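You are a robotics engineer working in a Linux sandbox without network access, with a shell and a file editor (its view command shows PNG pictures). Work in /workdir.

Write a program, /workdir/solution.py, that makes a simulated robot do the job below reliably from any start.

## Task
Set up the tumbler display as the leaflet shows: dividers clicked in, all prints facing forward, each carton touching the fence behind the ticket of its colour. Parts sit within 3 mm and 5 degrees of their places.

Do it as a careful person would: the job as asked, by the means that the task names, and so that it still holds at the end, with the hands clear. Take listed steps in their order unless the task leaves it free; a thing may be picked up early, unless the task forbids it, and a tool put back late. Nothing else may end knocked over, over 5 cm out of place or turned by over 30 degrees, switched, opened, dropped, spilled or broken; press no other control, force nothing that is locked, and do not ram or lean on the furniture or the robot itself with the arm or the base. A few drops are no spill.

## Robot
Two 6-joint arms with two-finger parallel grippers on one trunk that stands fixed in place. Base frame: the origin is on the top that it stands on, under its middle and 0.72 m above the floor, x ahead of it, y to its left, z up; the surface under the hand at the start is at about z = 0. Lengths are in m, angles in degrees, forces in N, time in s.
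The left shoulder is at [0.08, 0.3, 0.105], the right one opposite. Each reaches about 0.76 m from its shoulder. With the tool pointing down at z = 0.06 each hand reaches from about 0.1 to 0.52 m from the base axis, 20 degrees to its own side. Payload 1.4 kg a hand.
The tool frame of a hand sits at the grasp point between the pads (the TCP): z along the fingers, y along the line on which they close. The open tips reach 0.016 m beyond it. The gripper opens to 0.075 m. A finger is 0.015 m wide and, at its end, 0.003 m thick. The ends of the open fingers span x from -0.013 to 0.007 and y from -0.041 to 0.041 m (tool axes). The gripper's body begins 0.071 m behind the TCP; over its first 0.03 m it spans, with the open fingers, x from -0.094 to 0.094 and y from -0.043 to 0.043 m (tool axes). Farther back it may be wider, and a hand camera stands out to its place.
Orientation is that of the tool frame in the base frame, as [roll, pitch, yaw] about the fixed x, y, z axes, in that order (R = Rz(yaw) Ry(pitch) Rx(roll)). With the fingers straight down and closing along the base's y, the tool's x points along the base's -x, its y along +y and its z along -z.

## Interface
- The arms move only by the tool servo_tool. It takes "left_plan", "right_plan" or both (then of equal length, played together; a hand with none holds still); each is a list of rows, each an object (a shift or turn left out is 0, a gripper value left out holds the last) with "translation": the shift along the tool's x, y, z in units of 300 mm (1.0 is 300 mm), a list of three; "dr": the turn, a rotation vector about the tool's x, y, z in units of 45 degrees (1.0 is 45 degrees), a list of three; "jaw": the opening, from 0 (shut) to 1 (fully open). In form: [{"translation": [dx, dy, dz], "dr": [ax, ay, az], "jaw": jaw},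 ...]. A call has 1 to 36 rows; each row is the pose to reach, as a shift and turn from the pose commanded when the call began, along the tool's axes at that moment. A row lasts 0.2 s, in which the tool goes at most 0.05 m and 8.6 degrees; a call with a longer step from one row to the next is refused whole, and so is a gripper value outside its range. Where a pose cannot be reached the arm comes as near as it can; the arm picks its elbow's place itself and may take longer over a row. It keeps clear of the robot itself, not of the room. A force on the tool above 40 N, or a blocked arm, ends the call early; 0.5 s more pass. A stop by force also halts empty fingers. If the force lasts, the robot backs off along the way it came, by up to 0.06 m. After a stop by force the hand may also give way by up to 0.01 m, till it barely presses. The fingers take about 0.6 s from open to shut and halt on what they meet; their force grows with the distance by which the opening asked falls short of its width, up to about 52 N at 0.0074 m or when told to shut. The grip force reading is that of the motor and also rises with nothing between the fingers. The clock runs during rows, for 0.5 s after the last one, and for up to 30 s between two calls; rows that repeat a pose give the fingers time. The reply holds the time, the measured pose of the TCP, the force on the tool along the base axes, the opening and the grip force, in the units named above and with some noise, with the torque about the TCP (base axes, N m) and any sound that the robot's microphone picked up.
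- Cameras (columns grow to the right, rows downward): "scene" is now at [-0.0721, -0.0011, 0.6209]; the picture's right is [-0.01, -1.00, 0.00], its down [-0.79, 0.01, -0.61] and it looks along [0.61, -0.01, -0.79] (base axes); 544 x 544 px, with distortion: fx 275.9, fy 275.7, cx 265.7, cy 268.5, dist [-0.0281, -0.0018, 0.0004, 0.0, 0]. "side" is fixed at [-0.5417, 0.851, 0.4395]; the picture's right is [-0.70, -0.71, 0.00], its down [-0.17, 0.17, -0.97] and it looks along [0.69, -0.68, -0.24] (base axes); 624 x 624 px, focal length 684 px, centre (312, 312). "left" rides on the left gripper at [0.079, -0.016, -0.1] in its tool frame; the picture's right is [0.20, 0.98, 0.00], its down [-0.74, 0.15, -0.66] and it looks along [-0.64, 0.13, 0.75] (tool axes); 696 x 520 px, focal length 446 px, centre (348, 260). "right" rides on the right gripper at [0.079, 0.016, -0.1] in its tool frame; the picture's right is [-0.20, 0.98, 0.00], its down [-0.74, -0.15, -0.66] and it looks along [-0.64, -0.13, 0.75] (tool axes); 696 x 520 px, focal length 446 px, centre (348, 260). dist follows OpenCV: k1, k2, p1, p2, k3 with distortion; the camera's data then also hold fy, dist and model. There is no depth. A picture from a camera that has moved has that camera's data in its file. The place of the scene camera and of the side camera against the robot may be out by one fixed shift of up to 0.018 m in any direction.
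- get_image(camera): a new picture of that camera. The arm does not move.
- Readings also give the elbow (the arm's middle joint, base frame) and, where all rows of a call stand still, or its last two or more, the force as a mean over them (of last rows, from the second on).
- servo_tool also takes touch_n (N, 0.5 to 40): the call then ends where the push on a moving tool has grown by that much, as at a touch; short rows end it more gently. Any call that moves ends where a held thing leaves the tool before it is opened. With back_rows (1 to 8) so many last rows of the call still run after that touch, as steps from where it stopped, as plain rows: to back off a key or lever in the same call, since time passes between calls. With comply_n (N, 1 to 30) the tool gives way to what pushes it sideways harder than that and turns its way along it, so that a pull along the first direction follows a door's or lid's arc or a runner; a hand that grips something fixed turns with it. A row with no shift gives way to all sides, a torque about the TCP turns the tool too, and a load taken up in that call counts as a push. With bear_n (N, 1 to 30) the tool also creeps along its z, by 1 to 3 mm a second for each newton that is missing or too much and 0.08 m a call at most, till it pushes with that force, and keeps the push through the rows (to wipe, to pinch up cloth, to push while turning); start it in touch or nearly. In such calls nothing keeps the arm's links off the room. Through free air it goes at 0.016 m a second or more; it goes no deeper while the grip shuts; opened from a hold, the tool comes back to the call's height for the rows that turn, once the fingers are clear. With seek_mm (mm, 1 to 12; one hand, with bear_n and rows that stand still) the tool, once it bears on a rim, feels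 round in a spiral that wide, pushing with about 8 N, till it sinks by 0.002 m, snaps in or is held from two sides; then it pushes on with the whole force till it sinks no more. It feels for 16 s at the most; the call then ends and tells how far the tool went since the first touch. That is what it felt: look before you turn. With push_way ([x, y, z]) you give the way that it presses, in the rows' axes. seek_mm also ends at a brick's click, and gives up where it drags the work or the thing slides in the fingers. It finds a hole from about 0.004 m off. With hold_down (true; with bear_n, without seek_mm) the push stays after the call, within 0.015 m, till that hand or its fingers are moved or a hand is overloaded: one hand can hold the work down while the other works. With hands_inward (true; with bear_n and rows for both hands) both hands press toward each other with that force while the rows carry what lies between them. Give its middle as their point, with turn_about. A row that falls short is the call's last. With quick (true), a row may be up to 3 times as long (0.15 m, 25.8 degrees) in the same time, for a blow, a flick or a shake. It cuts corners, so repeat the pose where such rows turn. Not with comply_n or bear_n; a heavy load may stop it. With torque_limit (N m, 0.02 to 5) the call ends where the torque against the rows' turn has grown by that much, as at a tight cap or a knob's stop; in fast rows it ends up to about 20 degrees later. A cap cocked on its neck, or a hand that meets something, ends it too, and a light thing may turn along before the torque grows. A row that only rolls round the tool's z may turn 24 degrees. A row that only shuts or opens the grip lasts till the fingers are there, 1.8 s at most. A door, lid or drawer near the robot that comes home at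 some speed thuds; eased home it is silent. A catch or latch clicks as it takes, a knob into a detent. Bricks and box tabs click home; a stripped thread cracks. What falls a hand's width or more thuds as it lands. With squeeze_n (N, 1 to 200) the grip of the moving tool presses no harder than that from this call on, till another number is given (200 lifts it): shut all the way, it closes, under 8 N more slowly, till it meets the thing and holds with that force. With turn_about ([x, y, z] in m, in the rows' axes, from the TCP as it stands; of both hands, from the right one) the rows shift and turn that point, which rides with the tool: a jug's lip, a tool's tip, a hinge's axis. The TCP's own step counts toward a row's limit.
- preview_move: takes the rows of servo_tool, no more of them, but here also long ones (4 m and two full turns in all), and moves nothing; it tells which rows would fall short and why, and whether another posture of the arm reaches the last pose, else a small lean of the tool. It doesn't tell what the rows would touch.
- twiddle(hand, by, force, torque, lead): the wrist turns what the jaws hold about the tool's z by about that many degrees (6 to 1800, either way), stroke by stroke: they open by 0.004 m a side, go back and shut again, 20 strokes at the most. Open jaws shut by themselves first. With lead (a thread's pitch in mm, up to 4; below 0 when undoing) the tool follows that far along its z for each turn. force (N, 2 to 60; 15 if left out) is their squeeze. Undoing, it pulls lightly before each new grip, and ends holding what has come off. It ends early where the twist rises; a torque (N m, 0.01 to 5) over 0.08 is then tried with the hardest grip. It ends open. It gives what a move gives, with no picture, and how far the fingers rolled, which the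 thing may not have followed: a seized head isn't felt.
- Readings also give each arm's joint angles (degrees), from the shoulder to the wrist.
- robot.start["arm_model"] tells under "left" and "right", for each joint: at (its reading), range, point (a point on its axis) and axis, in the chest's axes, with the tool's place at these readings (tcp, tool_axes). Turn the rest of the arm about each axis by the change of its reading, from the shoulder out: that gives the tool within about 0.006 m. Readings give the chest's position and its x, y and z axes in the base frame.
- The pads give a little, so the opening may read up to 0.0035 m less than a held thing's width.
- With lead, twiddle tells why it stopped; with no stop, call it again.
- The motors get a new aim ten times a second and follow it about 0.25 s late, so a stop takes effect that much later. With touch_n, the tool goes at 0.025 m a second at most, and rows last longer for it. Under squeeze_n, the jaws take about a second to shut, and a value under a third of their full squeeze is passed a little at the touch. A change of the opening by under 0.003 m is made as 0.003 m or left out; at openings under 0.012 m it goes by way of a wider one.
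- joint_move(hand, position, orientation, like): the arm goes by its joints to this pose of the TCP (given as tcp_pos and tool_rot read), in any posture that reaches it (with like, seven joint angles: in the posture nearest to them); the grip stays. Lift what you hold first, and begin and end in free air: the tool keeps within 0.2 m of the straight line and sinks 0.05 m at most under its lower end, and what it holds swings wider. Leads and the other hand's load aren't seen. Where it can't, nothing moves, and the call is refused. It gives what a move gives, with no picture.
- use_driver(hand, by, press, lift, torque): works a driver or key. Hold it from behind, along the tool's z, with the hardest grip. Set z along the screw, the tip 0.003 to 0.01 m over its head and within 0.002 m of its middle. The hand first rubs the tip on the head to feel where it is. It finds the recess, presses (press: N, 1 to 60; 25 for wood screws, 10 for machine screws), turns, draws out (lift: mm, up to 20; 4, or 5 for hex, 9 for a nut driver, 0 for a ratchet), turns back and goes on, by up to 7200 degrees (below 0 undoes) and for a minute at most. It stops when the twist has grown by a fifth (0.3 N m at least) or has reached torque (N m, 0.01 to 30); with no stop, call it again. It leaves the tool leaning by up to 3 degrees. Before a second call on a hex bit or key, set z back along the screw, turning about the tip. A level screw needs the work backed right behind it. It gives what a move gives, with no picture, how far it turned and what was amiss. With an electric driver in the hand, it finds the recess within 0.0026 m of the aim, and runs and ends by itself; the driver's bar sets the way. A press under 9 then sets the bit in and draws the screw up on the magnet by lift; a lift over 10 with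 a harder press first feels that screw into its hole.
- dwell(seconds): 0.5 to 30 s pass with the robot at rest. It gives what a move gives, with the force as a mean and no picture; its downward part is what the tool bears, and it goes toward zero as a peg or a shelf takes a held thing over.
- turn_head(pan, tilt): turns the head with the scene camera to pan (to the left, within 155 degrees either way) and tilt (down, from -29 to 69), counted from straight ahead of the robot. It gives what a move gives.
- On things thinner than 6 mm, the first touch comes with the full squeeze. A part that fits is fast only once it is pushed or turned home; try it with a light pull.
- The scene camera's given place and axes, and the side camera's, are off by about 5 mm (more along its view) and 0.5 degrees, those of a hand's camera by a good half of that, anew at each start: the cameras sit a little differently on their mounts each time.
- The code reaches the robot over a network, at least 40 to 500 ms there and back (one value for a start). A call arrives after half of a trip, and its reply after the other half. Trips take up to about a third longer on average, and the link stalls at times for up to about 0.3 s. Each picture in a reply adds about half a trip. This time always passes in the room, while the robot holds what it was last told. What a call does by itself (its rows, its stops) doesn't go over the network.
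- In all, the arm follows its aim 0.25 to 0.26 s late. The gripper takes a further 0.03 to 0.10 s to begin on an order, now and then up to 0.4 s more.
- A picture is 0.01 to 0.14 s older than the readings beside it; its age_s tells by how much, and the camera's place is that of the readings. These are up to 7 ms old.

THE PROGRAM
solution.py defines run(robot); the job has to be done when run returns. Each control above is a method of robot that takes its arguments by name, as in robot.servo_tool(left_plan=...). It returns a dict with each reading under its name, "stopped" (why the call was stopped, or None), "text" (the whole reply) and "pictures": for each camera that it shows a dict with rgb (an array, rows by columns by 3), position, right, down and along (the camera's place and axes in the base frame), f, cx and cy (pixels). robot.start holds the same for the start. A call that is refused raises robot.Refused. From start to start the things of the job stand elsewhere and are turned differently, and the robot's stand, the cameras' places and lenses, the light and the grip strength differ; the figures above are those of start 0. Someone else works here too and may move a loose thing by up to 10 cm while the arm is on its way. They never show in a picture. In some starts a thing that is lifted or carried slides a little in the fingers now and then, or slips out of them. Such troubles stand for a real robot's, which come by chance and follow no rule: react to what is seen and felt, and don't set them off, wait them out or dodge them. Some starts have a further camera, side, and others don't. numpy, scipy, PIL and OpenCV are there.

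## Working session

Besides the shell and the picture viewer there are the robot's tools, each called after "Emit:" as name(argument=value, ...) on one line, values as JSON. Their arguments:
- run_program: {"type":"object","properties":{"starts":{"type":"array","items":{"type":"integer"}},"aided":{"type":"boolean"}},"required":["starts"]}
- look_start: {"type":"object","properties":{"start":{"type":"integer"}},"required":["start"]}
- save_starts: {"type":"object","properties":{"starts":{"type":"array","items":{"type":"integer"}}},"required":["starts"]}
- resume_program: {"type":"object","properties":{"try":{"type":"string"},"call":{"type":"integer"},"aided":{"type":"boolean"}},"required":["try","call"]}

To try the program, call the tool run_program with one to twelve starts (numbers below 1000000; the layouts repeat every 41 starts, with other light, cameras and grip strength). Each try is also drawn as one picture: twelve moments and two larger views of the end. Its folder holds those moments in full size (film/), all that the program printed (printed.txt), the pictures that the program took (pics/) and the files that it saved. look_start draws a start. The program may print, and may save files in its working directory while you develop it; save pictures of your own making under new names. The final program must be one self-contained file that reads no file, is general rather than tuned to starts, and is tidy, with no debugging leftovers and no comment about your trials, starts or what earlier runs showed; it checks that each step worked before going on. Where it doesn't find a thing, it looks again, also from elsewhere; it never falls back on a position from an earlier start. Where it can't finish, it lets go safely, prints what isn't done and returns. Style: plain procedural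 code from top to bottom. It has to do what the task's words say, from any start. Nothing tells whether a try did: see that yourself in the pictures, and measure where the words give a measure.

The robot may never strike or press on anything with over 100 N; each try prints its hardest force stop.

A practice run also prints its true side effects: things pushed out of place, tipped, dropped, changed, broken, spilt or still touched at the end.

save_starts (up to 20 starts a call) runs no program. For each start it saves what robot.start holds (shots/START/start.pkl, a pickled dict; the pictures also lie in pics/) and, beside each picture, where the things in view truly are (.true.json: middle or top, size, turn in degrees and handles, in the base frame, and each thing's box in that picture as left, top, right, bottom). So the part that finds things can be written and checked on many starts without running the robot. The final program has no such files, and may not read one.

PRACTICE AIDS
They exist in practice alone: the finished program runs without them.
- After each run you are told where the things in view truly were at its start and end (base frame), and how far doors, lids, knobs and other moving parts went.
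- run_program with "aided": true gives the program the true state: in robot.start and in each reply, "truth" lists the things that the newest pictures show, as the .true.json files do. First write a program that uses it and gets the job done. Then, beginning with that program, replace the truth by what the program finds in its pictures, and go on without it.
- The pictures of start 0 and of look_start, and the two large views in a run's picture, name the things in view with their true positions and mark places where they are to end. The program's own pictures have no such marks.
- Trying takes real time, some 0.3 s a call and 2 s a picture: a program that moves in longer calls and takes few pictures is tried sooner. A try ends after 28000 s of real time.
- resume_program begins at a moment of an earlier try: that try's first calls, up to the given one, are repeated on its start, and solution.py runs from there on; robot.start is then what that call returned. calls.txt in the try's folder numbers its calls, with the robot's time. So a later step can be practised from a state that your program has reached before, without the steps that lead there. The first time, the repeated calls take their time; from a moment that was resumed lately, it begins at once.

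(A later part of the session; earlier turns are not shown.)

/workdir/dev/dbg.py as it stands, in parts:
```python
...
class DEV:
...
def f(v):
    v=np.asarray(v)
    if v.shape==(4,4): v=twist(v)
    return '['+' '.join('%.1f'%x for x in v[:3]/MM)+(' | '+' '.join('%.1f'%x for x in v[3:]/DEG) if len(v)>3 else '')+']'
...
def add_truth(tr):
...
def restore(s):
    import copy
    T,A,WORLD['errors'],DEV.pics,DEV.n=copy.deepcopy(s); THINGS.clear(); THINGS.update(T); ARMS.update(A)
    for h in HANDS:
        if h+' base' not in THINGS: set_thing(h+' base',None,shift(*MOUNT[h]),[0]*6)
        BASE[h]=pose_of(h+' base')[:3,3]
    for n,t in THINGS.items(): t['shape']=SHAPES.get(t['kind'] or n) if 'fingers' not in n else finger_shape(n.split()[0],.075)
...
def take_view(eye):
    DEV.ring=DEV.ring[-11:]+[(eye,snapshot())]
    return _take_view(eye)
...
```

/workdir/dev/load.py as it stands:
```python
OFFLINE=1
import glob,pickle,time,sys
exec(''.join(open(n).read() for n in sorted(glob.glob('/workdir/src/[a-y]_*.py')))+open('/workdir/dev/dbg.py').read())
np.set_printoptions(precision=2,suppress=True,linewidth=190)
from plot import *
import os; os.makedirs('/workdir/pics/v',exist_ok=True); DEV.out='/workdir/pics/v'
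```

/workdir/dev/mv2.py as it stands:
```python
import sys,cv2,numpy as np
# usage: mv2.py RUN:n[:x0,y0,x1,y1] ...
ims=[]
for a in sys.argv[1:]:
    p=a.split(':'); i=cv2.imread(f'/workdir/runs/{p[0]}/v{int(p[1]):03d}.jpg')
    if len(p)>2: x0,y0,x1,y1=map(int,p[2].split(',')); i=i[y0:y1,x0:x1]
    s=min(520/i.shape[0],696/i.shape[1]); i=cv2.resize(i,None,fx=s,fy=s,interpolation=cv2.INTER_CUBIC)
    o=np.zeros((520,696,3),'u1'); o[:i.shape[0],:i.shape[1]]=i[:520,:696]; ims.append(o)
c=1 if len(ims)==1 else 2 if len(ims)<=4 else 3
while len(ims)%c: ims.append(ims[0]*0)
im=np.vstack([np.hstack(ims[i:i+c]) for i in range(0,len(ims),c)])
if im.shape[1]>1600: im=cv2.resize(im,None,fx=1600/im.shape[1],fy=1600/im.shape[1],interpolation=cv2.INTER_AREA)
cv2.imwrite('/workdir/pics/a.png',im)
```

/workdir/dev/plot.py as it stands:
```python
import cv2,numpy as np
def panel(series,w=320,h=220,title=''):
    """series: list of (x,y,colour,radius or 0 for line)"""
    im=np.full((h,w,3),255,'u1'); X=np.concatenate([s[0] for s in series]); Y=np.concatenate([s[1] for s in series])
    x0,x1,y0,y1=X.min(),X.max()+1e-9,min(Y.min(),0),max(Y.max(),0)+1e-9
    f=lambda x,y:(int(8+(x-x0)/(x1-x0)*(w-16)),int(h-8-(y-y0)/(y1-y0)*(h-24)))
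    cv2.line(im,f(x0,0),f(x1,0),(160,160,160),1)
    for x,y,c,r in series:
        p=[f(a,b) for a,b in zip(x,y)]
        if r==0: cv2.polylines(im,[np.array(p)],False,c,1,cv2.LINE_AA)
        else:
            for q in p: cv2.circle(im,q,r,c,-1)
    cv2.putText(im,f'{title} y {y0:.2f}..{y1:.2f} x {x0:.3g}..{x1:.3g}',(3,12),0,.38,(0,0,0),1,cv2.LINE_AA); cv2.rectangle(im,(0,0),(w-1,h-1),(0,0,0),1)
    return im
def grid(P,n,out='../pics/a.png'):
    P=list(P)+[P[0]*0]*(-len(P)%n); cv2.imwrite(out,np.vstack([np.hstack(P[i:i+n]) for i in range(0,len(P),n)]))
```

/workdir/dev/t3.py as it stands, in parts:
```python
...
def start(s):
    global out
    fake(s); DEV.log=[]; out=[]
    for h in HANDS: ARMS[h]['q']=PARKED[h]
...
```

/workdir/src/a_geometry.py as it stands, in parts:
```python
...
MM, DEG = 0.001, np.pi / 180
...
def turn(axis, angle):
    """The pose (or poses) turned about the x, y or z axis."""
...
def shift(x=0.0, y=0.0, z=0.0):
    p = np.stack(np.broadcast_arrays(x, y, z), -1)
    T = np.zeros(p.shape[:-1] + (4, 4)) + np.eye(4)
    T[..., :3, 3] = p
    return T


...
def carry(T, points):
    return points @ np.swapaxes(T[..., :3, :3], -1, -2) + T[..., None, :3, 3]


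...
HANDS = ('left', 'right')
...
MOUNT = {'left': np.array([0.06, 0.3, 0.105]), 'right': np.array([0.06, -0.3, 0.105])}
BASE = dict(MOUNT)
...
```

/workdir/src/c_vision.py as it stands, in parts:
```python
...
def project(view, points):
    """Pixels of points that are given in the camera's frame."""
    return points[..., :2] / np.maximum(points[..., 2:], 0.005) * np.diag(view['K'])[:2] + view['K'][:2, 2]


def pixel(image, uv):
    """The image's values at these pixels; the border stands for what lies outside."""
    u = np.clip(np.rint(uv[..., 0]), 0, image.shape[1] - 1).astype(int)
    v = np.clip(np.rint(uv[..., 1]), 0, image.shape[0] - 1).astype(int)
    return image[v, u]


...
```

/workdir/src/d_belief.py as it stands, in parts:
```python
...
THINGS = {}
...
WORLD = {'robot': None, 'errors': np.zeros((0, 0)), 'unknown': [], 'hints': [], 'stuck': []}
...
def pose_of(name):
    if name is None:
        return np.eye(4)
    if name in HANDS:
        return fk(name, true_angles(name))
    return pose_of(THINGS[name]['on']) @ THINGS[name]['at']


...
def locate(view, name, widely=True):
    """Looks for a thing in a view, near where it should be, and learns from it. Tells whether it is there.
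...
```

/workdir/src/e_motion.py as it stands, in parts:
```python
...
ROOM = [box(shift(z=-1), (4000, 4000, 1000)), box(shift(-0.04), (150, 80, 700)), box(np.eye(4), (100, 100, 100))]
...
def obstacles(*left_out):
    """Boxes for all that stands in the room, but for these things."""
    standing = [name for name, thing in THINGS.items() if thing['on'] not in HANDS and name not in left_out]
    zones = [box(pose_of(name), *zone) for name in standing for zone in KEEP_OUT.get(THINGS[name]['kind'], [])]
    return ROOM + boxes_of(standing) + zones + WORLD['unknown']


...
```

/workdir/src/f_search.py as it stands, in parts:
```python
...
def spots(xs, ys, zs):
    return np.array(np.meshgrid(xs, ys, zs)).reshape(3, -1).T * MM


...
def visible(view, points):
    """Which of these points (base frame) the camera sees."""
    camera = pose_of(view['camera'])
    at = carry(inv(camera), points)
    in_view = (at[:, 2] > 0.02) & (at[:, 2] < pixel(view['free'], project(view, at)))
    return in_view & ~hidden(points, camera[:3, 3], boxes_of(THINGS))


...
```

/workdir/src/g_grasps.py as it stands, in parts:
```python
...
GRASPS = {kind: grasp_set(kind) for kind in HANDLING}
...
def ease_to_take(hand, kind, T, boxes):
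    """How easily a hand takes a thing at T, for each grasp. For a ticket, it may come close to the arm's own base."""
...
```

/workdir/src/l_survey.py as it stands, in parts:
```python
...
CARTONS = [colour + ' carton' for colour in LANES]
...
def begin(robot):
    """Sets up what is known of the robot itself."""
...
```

View /workdir/runs/056_start3005/film.png

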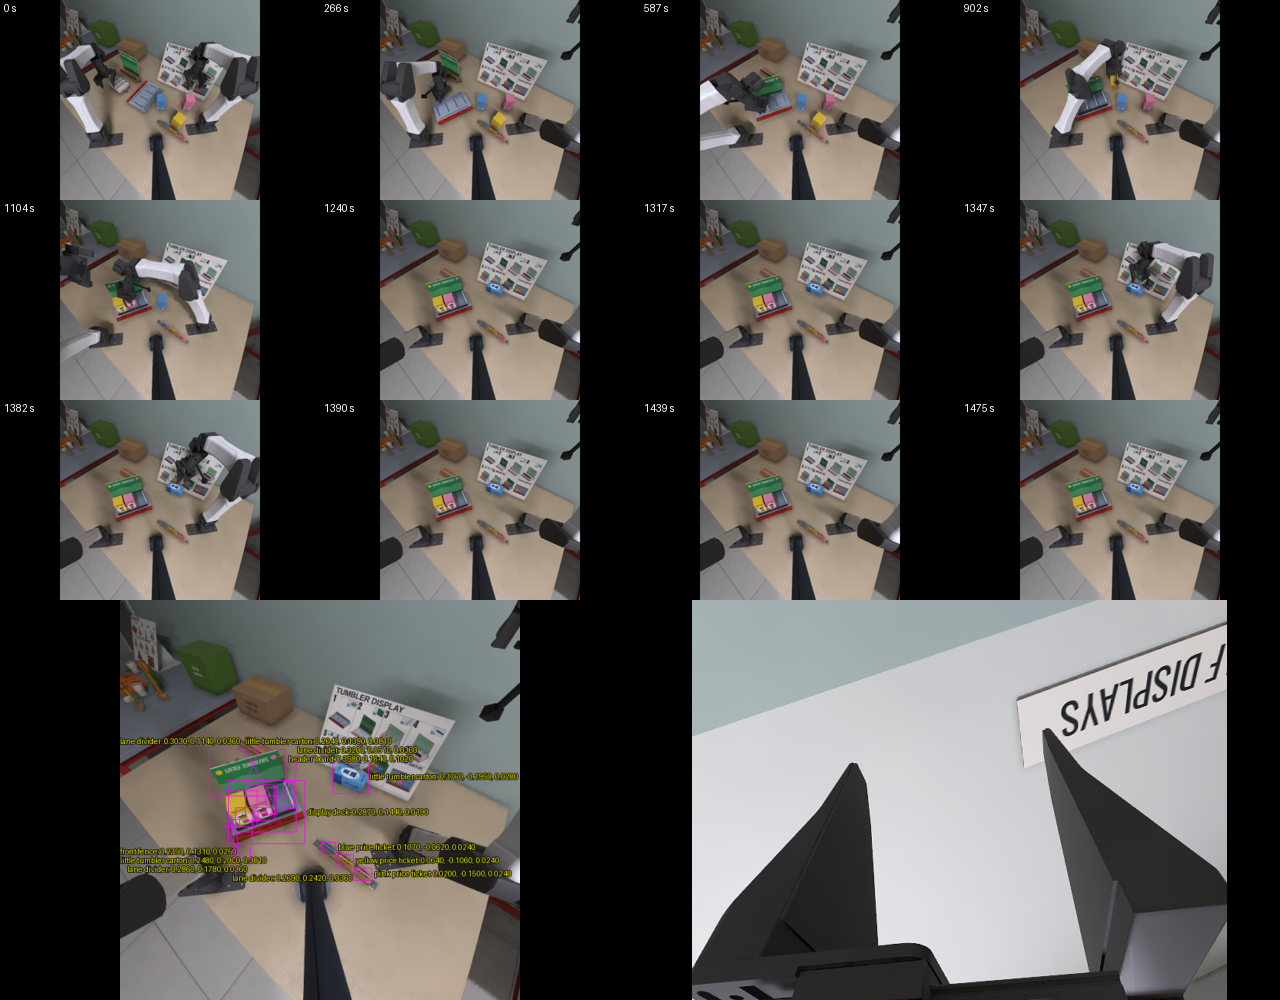

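```bash
cd /workdir; cat src/k_fallen.py; grep -n "def read_ends" -B40 -A40 src/f_search.py
```

```text
# ---------------------------------------------------------------- plates that have fallen flat
# Such a plate is pinched by its edges and laid on a carton, so that it juts out and can be taken by its faces.

# The arm's angles with which it shows the underside of a pinched plate to the other hand.
SHOWING = {hand: np.array([25 * SIDE[hand], -15, 110, 5, -50 * SIDE[hand], 0]) * DEG for hand in HANDS}


def pinch_set(kind):
    """Poses of the tool on a lying plate's edges, the fingertips level with its back; how much each is disliked."""
    x, spin, tilt = np.reshape(np.meshgrid((-0.15, 0, 0.15), np.arange(0, 360, 90 if kind == 'ticket' else 180) * DEG,
                                           np.arange(-30, 31, 10) * DEG), (3, -1))
    poses = turn(2, spin) @ shift(x * SIZE[kind][0] * MM, 0, 0.005 * np.abs(np.sin(tilt))) @ turn(1, np.pi + tilt)
    return inv(LYING[kind]) @ poses @ shift(z=-0.016), np.abs(x) + 2.5 * tilt ** 2


PINCHES = {kind: pinch_set(kind) for kind in TELLING}


def pinched(name):
    return name not in CARTONS and abs(THINGS[name]['at'][1, 1]) < 0.5


def ease_to_pinch(hand, name, tools):
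    """How easily a hand comes down on a lying plate with the tool at each of these poses."""
    poses = np.stack([shift(z=0.003) @ tools, shift(z=0.04) @ tools])
    return ease(hand, poses, HANDLING[THINGS[name]['kind']]['wide'], obstacles(name))


def has_room(name, poses):
    """At which of these poses a plate would lie clear of all but what is under it."""
    return gap(carry(shift(z=0.02) @ poses, THINGS[name]['shape']['points'][::7]), 0, obstacles(name)) > 0.015


def upended(name):
    """A thing's pose on its base, were its top where its foot is thought to be."""
    return THINGS[name]['at'] @ shift(z=SIZE[THINGS[name]['kind']][2] * MM) @ turn(1, np.pi)


def examine(name):
    """Looks closely at how a plate lies; a slight tilt counts as none. Tells whether it is clear where its top is.
    What turns out not to be the plate is noted as a decoy."""
    thing, kind, vote, looks = THINGS[name], THINGS[name]['kind'], 0, 0
    for hand in nearer_first(pose_of(name)[:3, 3]) * 3:
        if looks >= 2 and (abs(vote) > 0.3 or looks == 4):
            break
        park(other(hand))
        if not watch(hand, name, facing=FACE_ON):
            continue
        view = take_view(hand)
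        for landmark in ('deck', *RACKS):
            locate(view, landmark)
        if not ((looks or pose_of(name)[2, 3] > 0.1) and locate(view, name)):
            vote, looks = 0, 0
            if not find(view, name, 0.5):
                continue
        vote, looks = vote + read_top(view, name), looks + 1
        DEV.say('  top', name, vote, f(pose_of(name) @ inv(LYING[kind])))  #D
        if vote < -0.15:
            set_thing(name, None, upended(name), (3, 3, 3, 3, 3, 2))
            vote = -vote
    if not looks:
        thing['decoys'] = thing.get('decoys', [])[-1:] + [box(pose_of(name), np.add(SIZE[kind], 10), (0, 0, -5))]
        lose(name)
    thing['decoys'] = []
    lying = LYING[kind] @ turn(2, np.pi * (pose_of(name)[2, 1] > 0))
    under = pose_of(name) @ inv(lying)
    level = place(*under[:2, 3], yaw_of(under), under[2, 3])
    tilt = twist(inv(level) @ under)
    set_thing(name, None, level @ nudge(tilt * (np.abs(tilt) > 3.5 * DEG)) @ lying, (3, 3, 3, 0.5, 0.5, 1.5), seat=None)
    return vote > 0.3


def touch_down(hand, name, grasp, opening):
    """Sets the tool down at a pose on a lying plate, till the fingertips bear lightly. Gives that pose (base frame)."""
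    park(other(hand))
    approach(hand, shift(z=0.04) @ pose_of(name) @ grasp, name, opening)
    ARMS[hand]['away'] = inv(pose_of(hand)) @ shift(z=0.04) @ pose_of(hand)
    for z in (0.02, 0.006):
        if not look([hand], name):
            lose(name)
        goal = pose_of(name) @ grasp
        settle(hand, shift(z=z) @ goal, goal[:3, 3] + (0, 0, z))
    glide(hand, [shift(z=0.006) @ goal, goal], 0.003, [np.zeros(6), push((0, 0, -2), shift(*goal[:3, 3]))])
    return goal


def drag_plate(name):
    """Drags a lying plate under the shut fingers to where it can be pinched. Tells whether a hand can do that."""
    here, kind, boxes = pose_of(name), THINGS[name]['kind'], obstacles(name)
    moves = RANDOM.normal(size=(5000, 2)) * RANDOM.uniform(0.03, 0.12, (5000, 1))
    moves = moves[norm(moves, axis=1) > 0.02]
    ways = shift(*(np.linspace(0, 1, 12)[:, None, None] * moves).T, 0.004) @ here
    gaps = gap(carry(ways, THINGS[name]['shape']['points'][::5]), 0, boxes[1:])
    moves = shift(*moves[(gaps > np.minimum(gaps[:, :1] - 0.001, 0.004)).all(1)][:250].T)
    pinches = turn(2, np.pi * (here[2, 1] > 0)) @ PINCHES[kind][0]
    later = np.max([ease_to_pinch(hand, name, moves[:, None] @ here @ pinches).max(1) for hand in HANDS], 0)
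    some = np.argsort(norm(moves[:, :2, 3], axis=1) - 0.2 * later)[:60]
    x, spin, tilt = np.reshape(np.meshgrid((-0.42, -0.2, 0, 0.2, 0.42), np.arange(0, 360, 45) * DEG,
                                           (-0.3, 0.2, 0.6, 0.9)), (3, -1))
    tips = shift(x * SIZE[kind][0] * MM, 0, 0.003 + 0.005 * np.abs(tilt)) @ turn(2, spin) @ turn(1, np.pi + tilt)
    touches = turn(2, np.pi * (here[2, 1] > 0)) @ inv(LYING[kind]) @ tips @ shift(z=-0.016)
    ends = 0 * moves[some, None] + np.eye(4), moves[some, None]
    tools = [shift(z=z) @ move @ here @ touches for move in ends for z in (0.004, 0.04)]
    eases = np.minimum([ease(hand, np.stack(tools), 0, boxes) for hand in HANDS], later[some, None])
    far = norm(moves[some, :2, 3], axis=1)[:, None]
    liking = np.where(eases > 0, np.minimum(eases, 0.6) - 2 * far - np.abs(x), -np.inf)
    DEV.say('DRAG', name, len(moves), (later > 0).sum(), (eases > 0).sum(), liking.max())  #D
    if eases.max() <= 0:
        return False
    k, move, touch = np.unravel_index(liking.argmax(), liking.shape)
    hand, move = HANDS[k], moves[some[move]]
    DEV.say('  drag', hand, f(move), f(here @ touches[touch]))  #D
    start = touch_down(hand, name, touches[touch], 0)
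    tools, pull = [start, start, move @ start, move @ start], move[:3, 3] / norm(move[:3, 3]) - (0, 0, 3)
    glide(hand, tools, 0.005, [push(share * pull, shift(*T[:3, 3])) for share, T in zip((0.6, 1, 1, 0), tools)])
    set_thing(name, None, shift(*(pose_of(hand) - start)[:2, 3]) @ pose_of(name), (12, 12, 2, 1, 1, 15))
    let_go(hand, 0.02)
    if not look([hand, 'scene'], name):
        lose(name)
    return True


def pinch(hand, name, grasp):
    """Pinches a lying plate by its edges, with the fingertips on what it lies on, and lifts it."""
    kind = THINGS[name]['kind']
    goal = touch_down(hand, name, grasp, HANDLING[kind]['wide'])
    grip(hand, 0, GENTLE if kind == 'ticket' else 2 * GENTLE)
    DEV.say('  pinched', ARMS[hand]['width'], f(inv(goal) @ pose_of(hand)), ARMS[hand]['force'])  #D
    if abs(ARMS[hand]['width'] + 0.001 - np.abs(grasp[:3, 1]) @ SIZE[kind] * MM) > 0.003:
        grip(hand, HANDLING[kind]['wide'])
        lose(name)
    set_thing(name, hand, inv(grasp), [0] * 6, retries=0)
    glide(hand, [shift(z=0.04) @ goal])
    look_at_held(hand, name)


def show(hand, name):
    """Holds up a ticket that lay on its face, so that the other hand sees which way round its price is.
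    Tells whether it did."""
    travel(hand, SHOWING[hand])
    vote = 0
    for _ in range(4):
        if inspect(name, [other(hand)], FACE_ON):
            view = take_view(other(hand))
            vote += read_top({**view, 'free': view['bare']}, name)
            DEV.say('  top', name, vote)  #D
            if abs(vote) > 0.2:
                at = upended(name) if vote < 0 else THINGS[name]['at']
                set_thing(name, hand, at @ turn(2, np.pi * (at[2, 1] > 0)), [0] * 6)
                break
    park(other(hand))
    return abs(vote) > 0.2


def onward_scores(name, poses, goals):
    """For each hand, each of these poses of a plate and each grasp: how well it brings the plate to one of the goals
    (base frame), or else back to its rack."""
    slots = [pose_of(rack) @ slots[name] @ turn(2, [0, np.pi]) for rack, slots in RACKS.items() if name in slots][0]
    scores = [grasp_scores(name, poses, place[None]) for place in (*goals, *slots)]
    return np.maximum(np.max(scores[:-2], 0), np.max(scores[-2:], 0) - 0.2)


def best_perch(hand, name, goals, pinches, liking):
    """How well a hand can lay a plate on a carton so that it can be taken on to one of the goals (base frame).
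    Also gives which of the pinches does that, the carton, and the plate's pose on it."""
    kind, count = THINGS[name]['kind'], 1000 + 4000 // len(pinches)
    cartons = RANDOM.choice([carton for carton in CARTONS if not lies(carton)], count)
    x, y = np.clip(RANDOM.uniform(-0.04, 0.04, (2, count)), -0.021, 0.021) * (0.6 if kind == 'fence' else 1)
    lying = LYING[kind] @ turn(2, np.pi * (pinches[0, 1, 2] < 0))
    ats = place(x, y, RANDOM.uniform(-np.pi, np.pi, count), 0.125) @ lying
    poses = np.array([pose_of(carton) for carton in cartons]) @ ats
    eases = np.array([ease_to_pinch(hand, name, poses @ grasp) for grasp in pinches]) * has_room(name, poses)
    scores = np.where(eases > 0, np.sqrt(np.abs(eases)) + np.c_[liking], -np.inf)
    some = np.flatnonzero(scores.max(0) > -1)[:25000 // len(GRASPS[kind][0])]
    if not len(some):
        return -np.inf, 0, None, None
    onward = onward_scores(name, poses[some], goals).max((0, 2))
    scores = np.minimum(scores[:, some], onward) + 0.3 * onward
    chosen, k = np.unravel_index(scores.argmax(), scores.shape)
    DEV.say('  perch', hand, len(some), (onward > -1).sum(), g([scores.max(), onward[k]], 2), cartons[some[k]], f(ats[some[k]] @ inv(LYING[kind])))  #D
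    return scores.max(), chosen, str(cartons[some[k]]), ats[some[k]]


def choose_pinch(name, goals):
    """The hand and the pinch for a lying plate, at best one that brings it to a perch. None, if it is boxed in."""
    pinches, dislike = PINCHES[THINGS[name]['kind']]
    pinches, plans = turn(2, np.pi * (pose_of(name)[2, 1] > 0)) @ pinches, []
    for hand in HANDS:
        eases = ease_to_pinch(hand, name, pose_of(name) @ pinches)
        liking = np.sqrt(np.clip(eases, 0, 0.6)) - 0.8 - dislike
        some = [k for k in np.argsort(-liking) if eases[k] > 0][:16]
        if some:
            score, chosen, _, _ = best_perch(hand, name, goals, pinches[some], liking[some])
            plans.append((score, liking[some[0]] + RANDOM.uniform(0, 0.3), hand, pinches[some[chosen]]))
    return max(plans, key=lambda plan: plan[:2], default=[None] * 4)[2:]


def pass_on(hand, name):
    """Lays a pinched plate on the table or the dividers' rack; if it can be, where the other hand can pinch it."""
    x, y, yaw = RANDOM.uniform(-1, 1, (3, 1500))
    places = np.concatenate([place(0.27 + 0.19 * x, 0.3 * y, np.pi * yaw),
                             pose_of('divider rack') @ place(0.03 * x, 0.055 * y, np.pi * yaw, 0.0155)[:300]])
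    poses = on_a_side(name, places)
    eases = ease_of_held(hand, name, poses)
    if eases.max() <= 0:
        raise Trouble(f'there is no room to lay the {name} down')
    some, kind = np.flatnonzero(eases > 0), THINGS[name]['kind']
    theirs = ease_to_pinch(other(hand), name, places[some, None] @ LYING[kind] @ PINCHES[kind][0]).max(1)
    DEV.say('  pass on', len(some), (theirs > 0).sum())  #D
    set_down(hand, name, poses[some[(np.minimum(eases[some], theirs) + 0.2 * eases[some]).argmax()]])


def perch(hand, name, goals):
    """Lays a pinched plate on a carton, or else passes it on."""
    plans = [best_perch(hand, name, goals, inv(THINGS[name]['at'])[None], [0]) for _ in range(2)]
    score, _, carton, at = max(plans, key=lambda plan: plan[0])
    if score < -1:
        return pass_on(hand, name)
    set_thing('place', carton, at, [0] * 6)
    approach(hand, shift(z=0.04) @ tool_for(name, np.eye(4)), 'place')
    look_at_held(hand, name)
    eyes = observe(hand, name)
    for z in (0.012, 0.0015):
        measure(eyes, name)
        settle(hand, shift(z=z) @ tool_for(name, np.eye(4)), pose_of('place')[:3, 3] + (0, 0, z))
    set_thing(name, None, pose_of('place'), (2, 2, 1.5, 0.7, 0.7, 2))
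    ARMS[hand]['away'] = inv(pose_of(hand)) @ shift(z=0.04) @ pose_of(hand)
    let_go(hand, HANDLING[THINGS[name]['kind']]['wide'])
    if not look(eyes, name):
        lose(name)


def pick_up(name, goals):
    """Gets a plate that lies flat into a hand that can bring it to one of the goals (base frame), or to its rack."""
    known, aside = examine(name), []
    for _ in range(8):
        scores = onward_scores(name, pose_of(name)[None], goals)[:, 0]
        if known and scores.max() > -1:
            k, chosen = np.unravel_index(scores.argmax(), scores.shape)
            DEV.say('PLAN', name, 'perched', scores.max(), HANDS[k], f(GRASPS[THINGS[name]['kind']][0][chosen]))  #D
            park(other(HANDS[k]))
            return take(HANDS[k], name, chosen)
        hand, grasp = choose_pinch(name, goals)
        if hand is None:
            if not drag_plate(name) and not make_room(name, 0.2, aside):
                raise Trouble(f'no hand can pinch the {name}')
            known = examine(name)
            continue
        DEV.say('PINCH', name, hand, f(pose_of(name) @ grasp))  #D
        pinch(hand, name, grasp)
        if not known and THINGS[name]['kind'] == 'ticket':
            known = show(hand, name)
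        perch(hand, name, goals)
        known = known or examine(name)
    raise Trouble(f'no hand can take the {name} by its faces')
171-def shown(view, points):
172-    """The pixels of those of these points that the camera sees."""
173-    return project(view, carry(inv(pose_of(view['camera'])), points[visible(view, points)]))
174-
175-
176-def shows_face(view, name):
177-    """Tells whether a view shows a standing plate's paint where its upper half should be."""
178-    length, thick, height = SIZE[kind_of(name)]
179-    points = spots(np.linspace(-0.42, 0.42, 8) * length, (-thick / 2 - 0.2, thick / 2 + 0.2),
180-                   (0.6 * height, 0.9 * height))
181-    return pixel(painted(view, paints_of(name)), shown(view, carry(pose_of(name), points))).sum() > 5
182-
183-
184-def read_print(view, name):
185-    """Adds what a view shows of a carton or a ticket to the votes for which of its four sides is the front.
186-    A carton has a pale oval in front and a bar code at the back; a ticket has a dark price in front, and a colour."""
187-    thing = THINGS[name]
188-    for side in range(0, 4, 1 if thing['kind'] == 'carton' else 2):
189-        face = pose_of(name) @ turn(2, side * 90 * DEG) @ shift(y=-(SIZE[thing['kind']][1] / 2 + 0.2) * MM)
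190-        eye = (inv(face) @ pose_of(view['camera']))[:3, 3]
191-        if -eye[1] < 0.25 * norm(eye):
192-            continue
193-        if thing['kind'] == 'ticket':
194-            uv = shown(view, carry(face, spots(range(-18, 19, 2), [0], range(17, 34, 2))))
195-            if len(uv) > 100 and thing['on'] == 'ticket rack':
196-                thing['paints'] += [pixel(painted(view, [paint]), uv).mean() for paint in LANES]
197-                dark, light = np.percentile(pixel(view['rgb'], uv).sum(1), (8, 75))
198-                if np.ptp(uv, axis=0).min() > 14:
199-                    thing['votes'][[side, 2 - side]] += np.array([2, -2]) * (0.6 - dark / light)
200-            continue
201-        tints = [np.log(pixel(view['rgb'], shown(view, carry(face, spots(xs, [0], zs)))) + 8) for xs, zs in
202-                 (((-20, -14, 14, 20), (96, 101, 118)), ((-18, 18), (45, 52, 59, 66)), ((-15, -5, 5, 15), (13, 17)))]
203-        plain, oval, bars = (tint - tint.mean(1, keepdims=True) for tint in tints)
204-        for front, patch in ((side, oval), ((side + 2) % 4, bars)):
205-            if len(plain) > 2 and len(patch) > 2:
206-                paint = np.median(plain, 0)
207-                paleness = np.clip(1 - patch @ paint / (paint @ paint), 0, 0.8).mean()
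208-                thing['votes'][front] += (paleness - 0.3) * len(patch) / 8
209-
210-
211:def read_ends(view, name):
212-    """How clearly a view shows that a carton's frame has its foot at the right end: there, the print isn't plain."""
213-    vote = 0
214-    for side in range(4):
215-        face = pose_of(name) @ turn(2, side * 90 * DEG) @ shift(y=-0.0282)
216-        eye = (inv(face) @ pose_of(view['camera']))[:3, 3]
217-        patches = [((-24, 24), range(30, 96, 13))] + [(range(-15, 16, 5), range(z, z + 13, 4)) for z in (5, 108)]
218-        plain, *ends = [np.log(pixel(view['rgb'], shown(view, carry(face, spots(xs, [0], zs)))) + 8)
219-                        for xs, zs in patches]
220-        for sign, end in zip((1, -1), ends):
221-            if -eye[1] > 0.25 * norm(eye) and len(plain) > 3 and len(end) > 7:
222-                vote += sign * (np.percentile(norm(end - np.median(plain, 0), axis=1), 60) - 0.25)
223-    return vote
224-
225-
226-def read_top(view, name):
227-    """How clearly a view shows that a plate's frame has its top at the right edge."""
228-    (length, _, height), telling = SIZE[kind_of(name)], TELLING[kind_of(name)]
229-    face = spots(np.linspace(-0.4, 0.4, 9) * length, [0], np.linspace(0.2, 0.8, 5) * height)
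230-    uv = [project(view, carry(inv(pose_of(view['camera'])) @ pose_of(name), points))
231-          for points in (telling, telling * (1, 1, -1) + (0, 0, height * MM), face)]
232-    there, mirrored, plain = (np.log(pixel(view['rgb'], at) + 8) for at in uv)
233-    odd = norm(there - np.median(plain, 0), axis=1) - norm(mirrored - np.median(plain, 0), axis=1)
234-    return (odd * (pixel(view['free'], uv[0]) > 1) * (pixel(view['free'], uv[1]) > 1)).mean()
235-
236-
237-def face_front(name):
238-    """Turns a carton's or a ticket's frame to its front, as the votes stand. Tells whether they are clear."""
239-    thing = THINGS[name]
240-    front = thing['votes'].argmax()
241-    if front:
242-        displace(name, (0, 0, 0, 0, 0, front * 90 * DEG), ON_TABLE if thing['kind'] == 'carton' else IN_SLOT)
243-        thing['votes'] = np.roll(thing['votes'], -front)
244-    return thing['votes'][0] > thing['votes'][1:].max() + 0.3
```

```bash
cd /workdir/dev; cat > an86.py <<'E'
from load import *
class R: start=pickle.load(open('/workdir/shots/12/start.pkl','rb'))
begin(R)
restore(pickle.load(open(f'/workdir/runs/056_start3005/trouble3.pkl','rb'))[-1][1])
n='blue carton'
L=pose_of('leaflet stand'); print(f(L), f(inv(L)@pose_of(n)))
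print(carry(inv(L)@pose_of(n),spots((-28,28),(-28,28),(0,125)))/MM)
G=GRASPS['carton'][0]
for hand in HANDS:
  for nm,boxes in (('none',[]),('room',ROOM),('all',obstacles(n))):
    e=ease_to_take(hand,'carton',pose_of(n),boxes); k=np.argsort(-e)[:5]
    print(hand,nm,[(round(e[i],2),f(G[i])) for i in k if e[i]>-3])
E
python3 an86.py; python3 mv2.py 056_start3005:289 056_start3005:290 056_start3005:291 056_start3005:292
```

```text
[384.1 -235.1 -0.0 | 0.0 -0.0 -127.0] [-87.1 -31.7 28.0 | -69.7 68.5 -68.6]
[[-87.57  -3.67  56.  ]
 [ 37.41  -1.51  56.02]
 [-86.61 -59.66  56.01]
 [ 38.37 -57.5   56.03]
 [-87.56  -3.67   0.  ]
 [ 37.42  -1.52   0.02]
 [-86.6  -59.67   0.01]
 [ 38.38 -57.51   0.03]]
left none [(np.float64(0.1), '[0.0 0.0 101.8 | -0.0 -120.0 -0.0]'), (np.float64(0.09), '[0.0 0.0 86.8 | -0.0 -120.0 -0.0]'), (np.float64(0.07), '[0.0 0.0 70.0 | -127.3 0.0 127.3]'), (np.float64(-0.01), '[0.0 0.0 101.8 | -155.9 0.0 90.0]'), (np.float64(-0.02), '[0.0 0.0 86.8 | -155.9 0.0 90.0]')]
left room [(np.float64(-0.01), '[0.0 0.0 101.8 | -155.9 0.0 90.0]'), (np.float64(-0.02), '[0.0 0.0 86.8 | -155.9 0.0 90.0]'), (np.float64(-0.34), '[0.0 0.0 102.2 | -0.0 -127.5 -0.0]'), (np.float64(-0.35), '[0.0 0.0 87.2 | -0.0 -127.5 -0.0]'), (np.float64(-0.38), '[0.0 0.0 102.2 | -161.4 0.0 79.6]')]
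left all [(np.float64(-0.01), '[0.0 0.0 101.8 | -155.9 0.0 90.0]'), (np.float64(-0.02), '[0.0 0.0 86.8 | -155.9 0.0 90.0]'), (np.float64(-0.34), '[0.0 0.0 102.2 | -0.0 -127.5 -0.0]'), (np.float64(-0.35), '[0.0 0.0 87.2 | -0.0 -127.5 -0.0]'), (np.float64(-0.38), '[0.0 0.0 102.2 | -161.4 0.0 79.6]')]
right none [(np.float64(1.0), '[0.0 0.0 104.0 | -110.4 -110.4 -29.6]'), (np.float64(1.0), '[0.0 0.0 103.3 | -105.7 -105.7 -35.9]'), (np.float64(1.0), '[0.0 0.0 102.2 | -95.8 -95.8 -47.3]'), (np.float64(1.0), '[0.0 0.0 102.8 | -100.8 -100.8 -41.8]'), (np.float64(1.0), '[0.0 0.0 88.3 | -105.7 -105.7 -35.9]')]
right room [(np.float64(1.0), '[0.0 0.0 102.2 | -95.8 -95.8 -47.3]'), (np.float64(1.0), '[0.0 0.0 102.8 | -100.8 -100.8 -41.8]'), (np.float64(1.0), '[0.0 0.0 87.8 | -100.8 -100.8 -41.8]'), (np.float64(1.0), '[0.0 0.0 101.8 | -90.7 -90.7 -52.4]'), (np.float64(1.0), '[0.0 0.0 86.8 | -90.7 -90.7 -52.4]')]
right all [(np.float64(-0.08), '[0.0 0.0 91.2 | -123.4 -123.4 -8.1]'), (np.float64(-0.1), '[0.0 0.0 88.3 | -105.7 -105.7 -35.9]'), (np.float64(-0.11), '[0.0 0.0 106.2 | -123.4 -123.4 -8.1]'), (np.float64(-0.14), '[0.0 0.0 103.3 | -105.7 -105.7 -35.9]'), (np.float64(-0.2), '[0.0 0.0 87.8 | -100.8 -100.8 -41.8]')]
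```

View /workdir/pics/a.png

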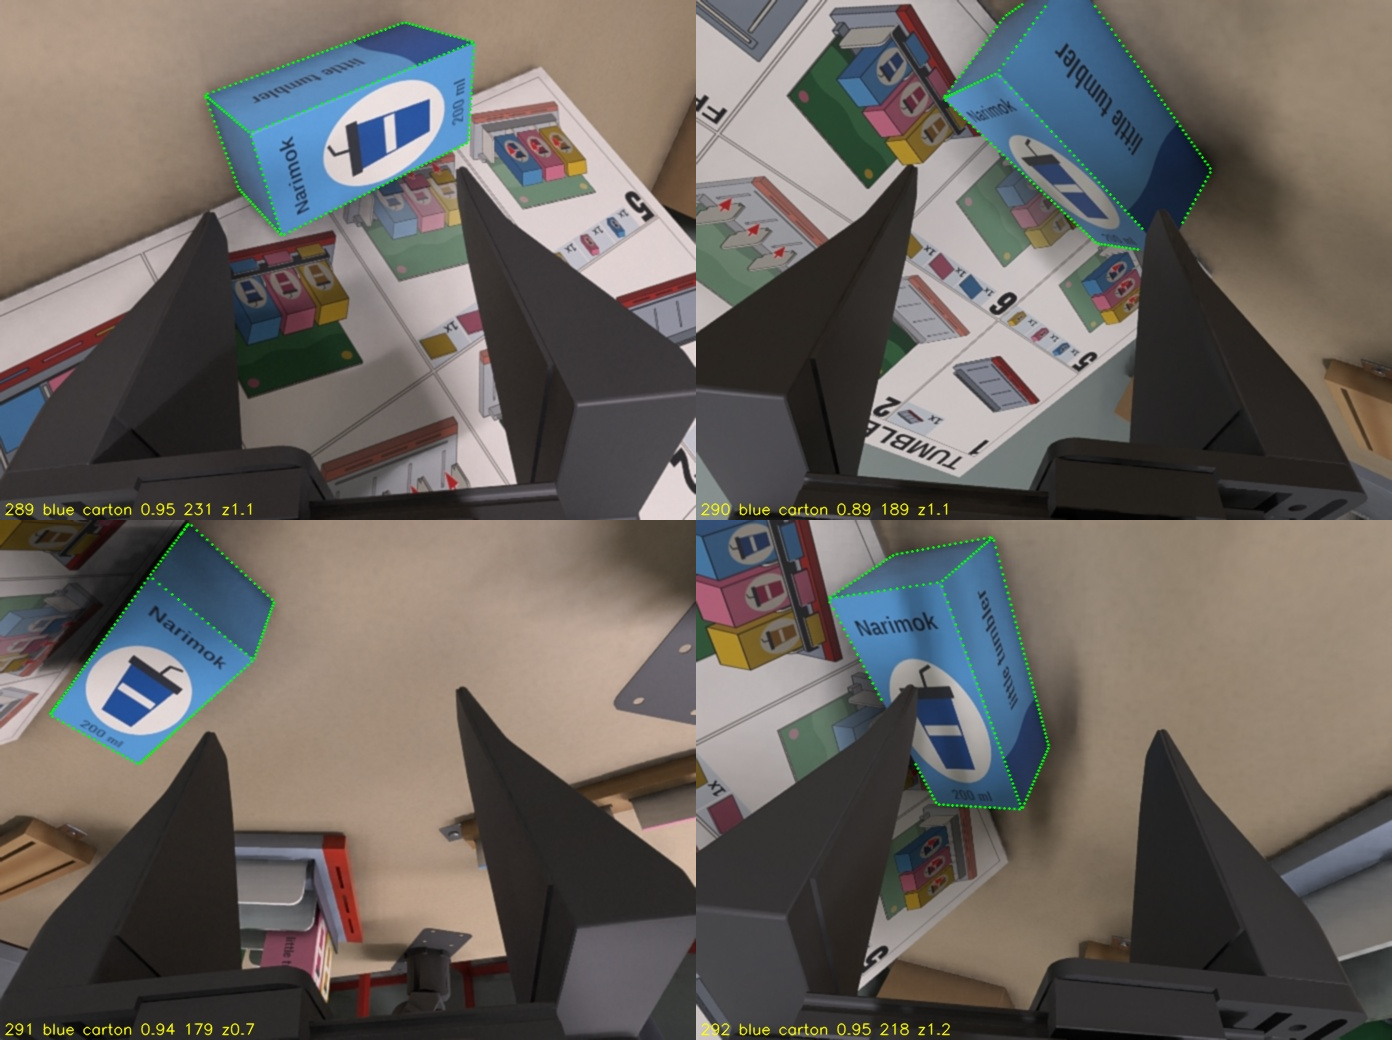

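```bash
cd /workdir/dev; cat > an87.py <<'E'
from load import *
import json
DEV.quiet=True
res={k:[] for k in range(4)}; tiles={k:[] for k in range(4)}
for s in range(41):
    S=pickle.load(open(f'/workdir/shots/{s}/start.pkl','rb'))
    class R:
        start=S
        def get_image(camera): return S
    THINGS.clear(); WORLD['errors']=np.zeros((0,0)); BASE.update(MOUNT); begin(R)
    tr=json.load(open(f'/workdir/shots/{s}/pics/000_right.true.json'))
    tr=tr if isinstance(tr,list) else tr.get('things',tr)
    add_truth([x for x in tr if 'carton' in x['name']])
    view=take_view('right')
    for n in CARTONS:
        if n in THINGS and locate(view,n):
            for side in range(4):
                face = pose_of(n) @ turn(2, side * 90 * DEG) @ shift(y=-0.0282)
                eye = (inv(face) @ pose_of(view['camera']))[:3, 3]
                if -eye[1] < 0.25 * norm(eye): continue
                P=carry(face,spots(range(-28,29),[0],range(126)))
                vis=visible(view,P)
                if vis.mean()<0.7: continue
                px=pixel(view['rgb'],project(view,carry(inv(pose_of(view['camera'])),P)))*vis[:,None]
                tiles[side].append(px.reshape(57,126,3).transpose(1,0,2)[::-1])
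pickle.dump(tiles,open('/tmp/tiles.pkl','wb'))
print({k:len(v) for k,v in tiles.items()})
n=12
im=np.vstack([np.hstack((v+[np.zeros((126,57,3))]*n)[:n]) for v in tiles.values()])
cv2.imwrite('../pics/a.png',cv2.resize(np.clip(im[...,::-1],0,255).astype('u1'),None,fx=2,fy=2))
E
python3 an87.py
```

```text
{0: 5, 1: 6, 2: 21, 3: 8}
```

View /workdir/pics/a.png

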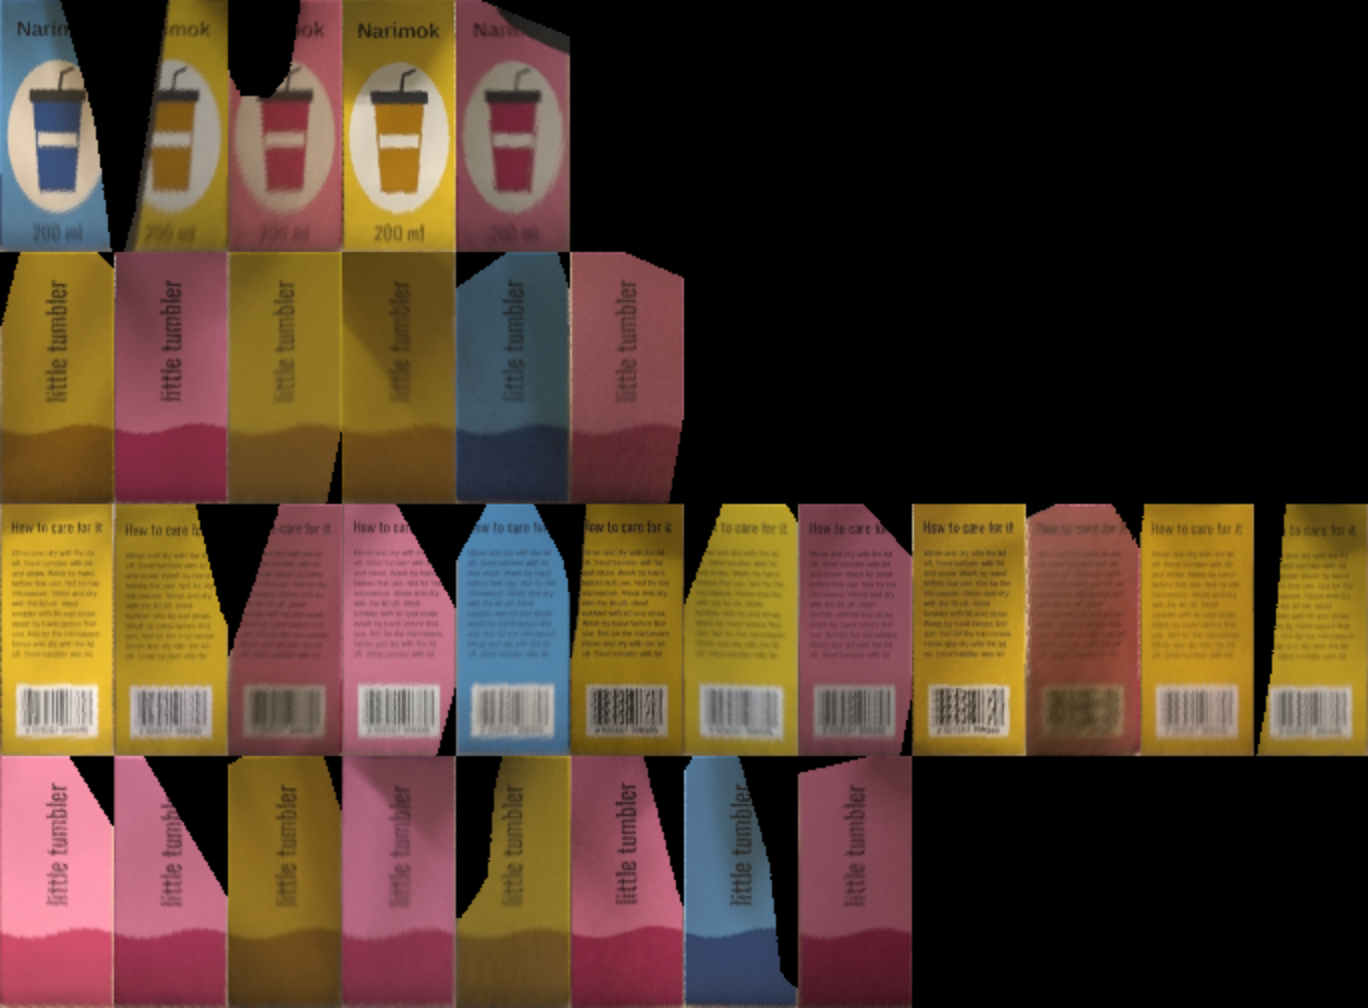

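```bash
cd /workdir/dev; cat > an88.py <<'E'
import pickle,numpy as np
from numpy.linalg import norm
T=pickle.load(open('/tmp/tiles.pkl','rb'))
def get(t,xs,zs):
    p=np.array([t[125-z,x+28] for x in xs for z in zs]); p=np.log(p[p.sum(1)>0]+8); return p-0.7*p.mean(1,keepdims=True)
for side,ts in T.items():
    o=[]
    for t in ts:
        plain,*ends=[get(t,xs,zs) for xs,zs in [((-25,-22,22,25),range(40,86,5))]+[(range(-9,10,3),range(z,z+7,2)) for z in (22,97)]]
        plain=get(t,(-25,25),(38,40,42,83,85,87))
        o.append('/'.join('%.2f'%np.median(norm(e-np.median(plain,0),axis=1)) if len(e)>7 and len(plain)>3 else '-' for e in ends))
    print(side,' '.join(o))
E
python3 an88.py
```

```text
0 0.55/0.15 1.01/0.04 0.30/0.07 1.08/0.26 0.34/0.05
1 0.15/0.09 0.39/0.16 0.23/0.07 0.17/0.18 0.23/0.08 0.25/0.04
2 1.08/0.10 1.09/0.08 0.35/0.08 0.37/0.02 0.55/0.04 1.11/0.16 1.07/0.09 0.37/0.04 0.96/0.17 0.29/0.09 1.11/0.08 1.08/0.08 0.54/0.04 1.10/0.24 0.47/0.10 1.07/0.23 1.08/0.15 0.53/0.04 1.09/0.13 0.36/0.02 0.50/0.06
3 0.36/0.02 0.41/0.02 0.13/0.10 0.33/0.21 0.22/0.19 0.38/0.13 0.23/0.20 0.42/0.03
```

```bash
cd /workdir/dev; for w in 0 0.5; do sed -e "s/0.7\*p.mean/$w*p.mean/; s/range(-9,10,3),range(z,z+7,2)) for z in (22,97)/range(-12,13,3),range(z,z+6,2)) for z in (24,97)/; s/np.median(norm(e-np.median(plain,0),axis=1))/np.percentile(norm(e-np.median(plain,0),axis=1),35)/" an88.py > /tmp/a.py; python3 /tmp/a.py; done
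```

```text
0 0.81/0.24 1.24/0.12 0.33/0.19 1.41/0.74 0.51/0.12
1 0.36/0.15 0.83/0.46 0.49/0.09 0.38/0.44 0.58/0.11 0.73/0.07
2 1.11/0.17 1.12/0.16 0.39/0.20 0.45/0.06 0.57/0.11 1.24/0.21 1.09/0.17 0.43/0.12 1.02/0.20 0.49/0.11 1.19/0.13 1.21/0.10 0.60/0.15 1.18/0.68 0.51/0.27 1.09/0.59 1.10/0.30 0.58/0.04 1.11/0.32 0.47/0.03 0.48/0.13
3 0.78/0.04 0.90/0.04 0.28/0.13 0.79/0.23 0.48/0.19 0.81/0.34 0.69/0.39 0.94/0.08
0 0.60/0.12 1.05/0.06 0.30/0.09 1.15/0.39 0.38/0.06
1 0.20/0.09 0.50/0.23 0.29/0.07 0.22/0.23 0.31/0.06 0.37/0.05
2 1.08/0.12 1.08/0.09 0.35/0.11 0.38/0.03 0.55/0.06 1.15/0.16 1.07/0.12 0.37/0.06 0.96/0.19 0.33/0.09 1.12/0.09 1.10/0.08 0.55/0.08 1.12/0.36 0.48/0.14 1.07/0.33 1.08/0.19 0.54/0.03 1.08/0.17 0.38/0.02 0.49/0.08
3 0.46/0.02 0.53/0.02 0.16/0.09 0.44/0.11 0.29/0.12 0.49/0.19 0.36/0.21 0.55/0.04
```

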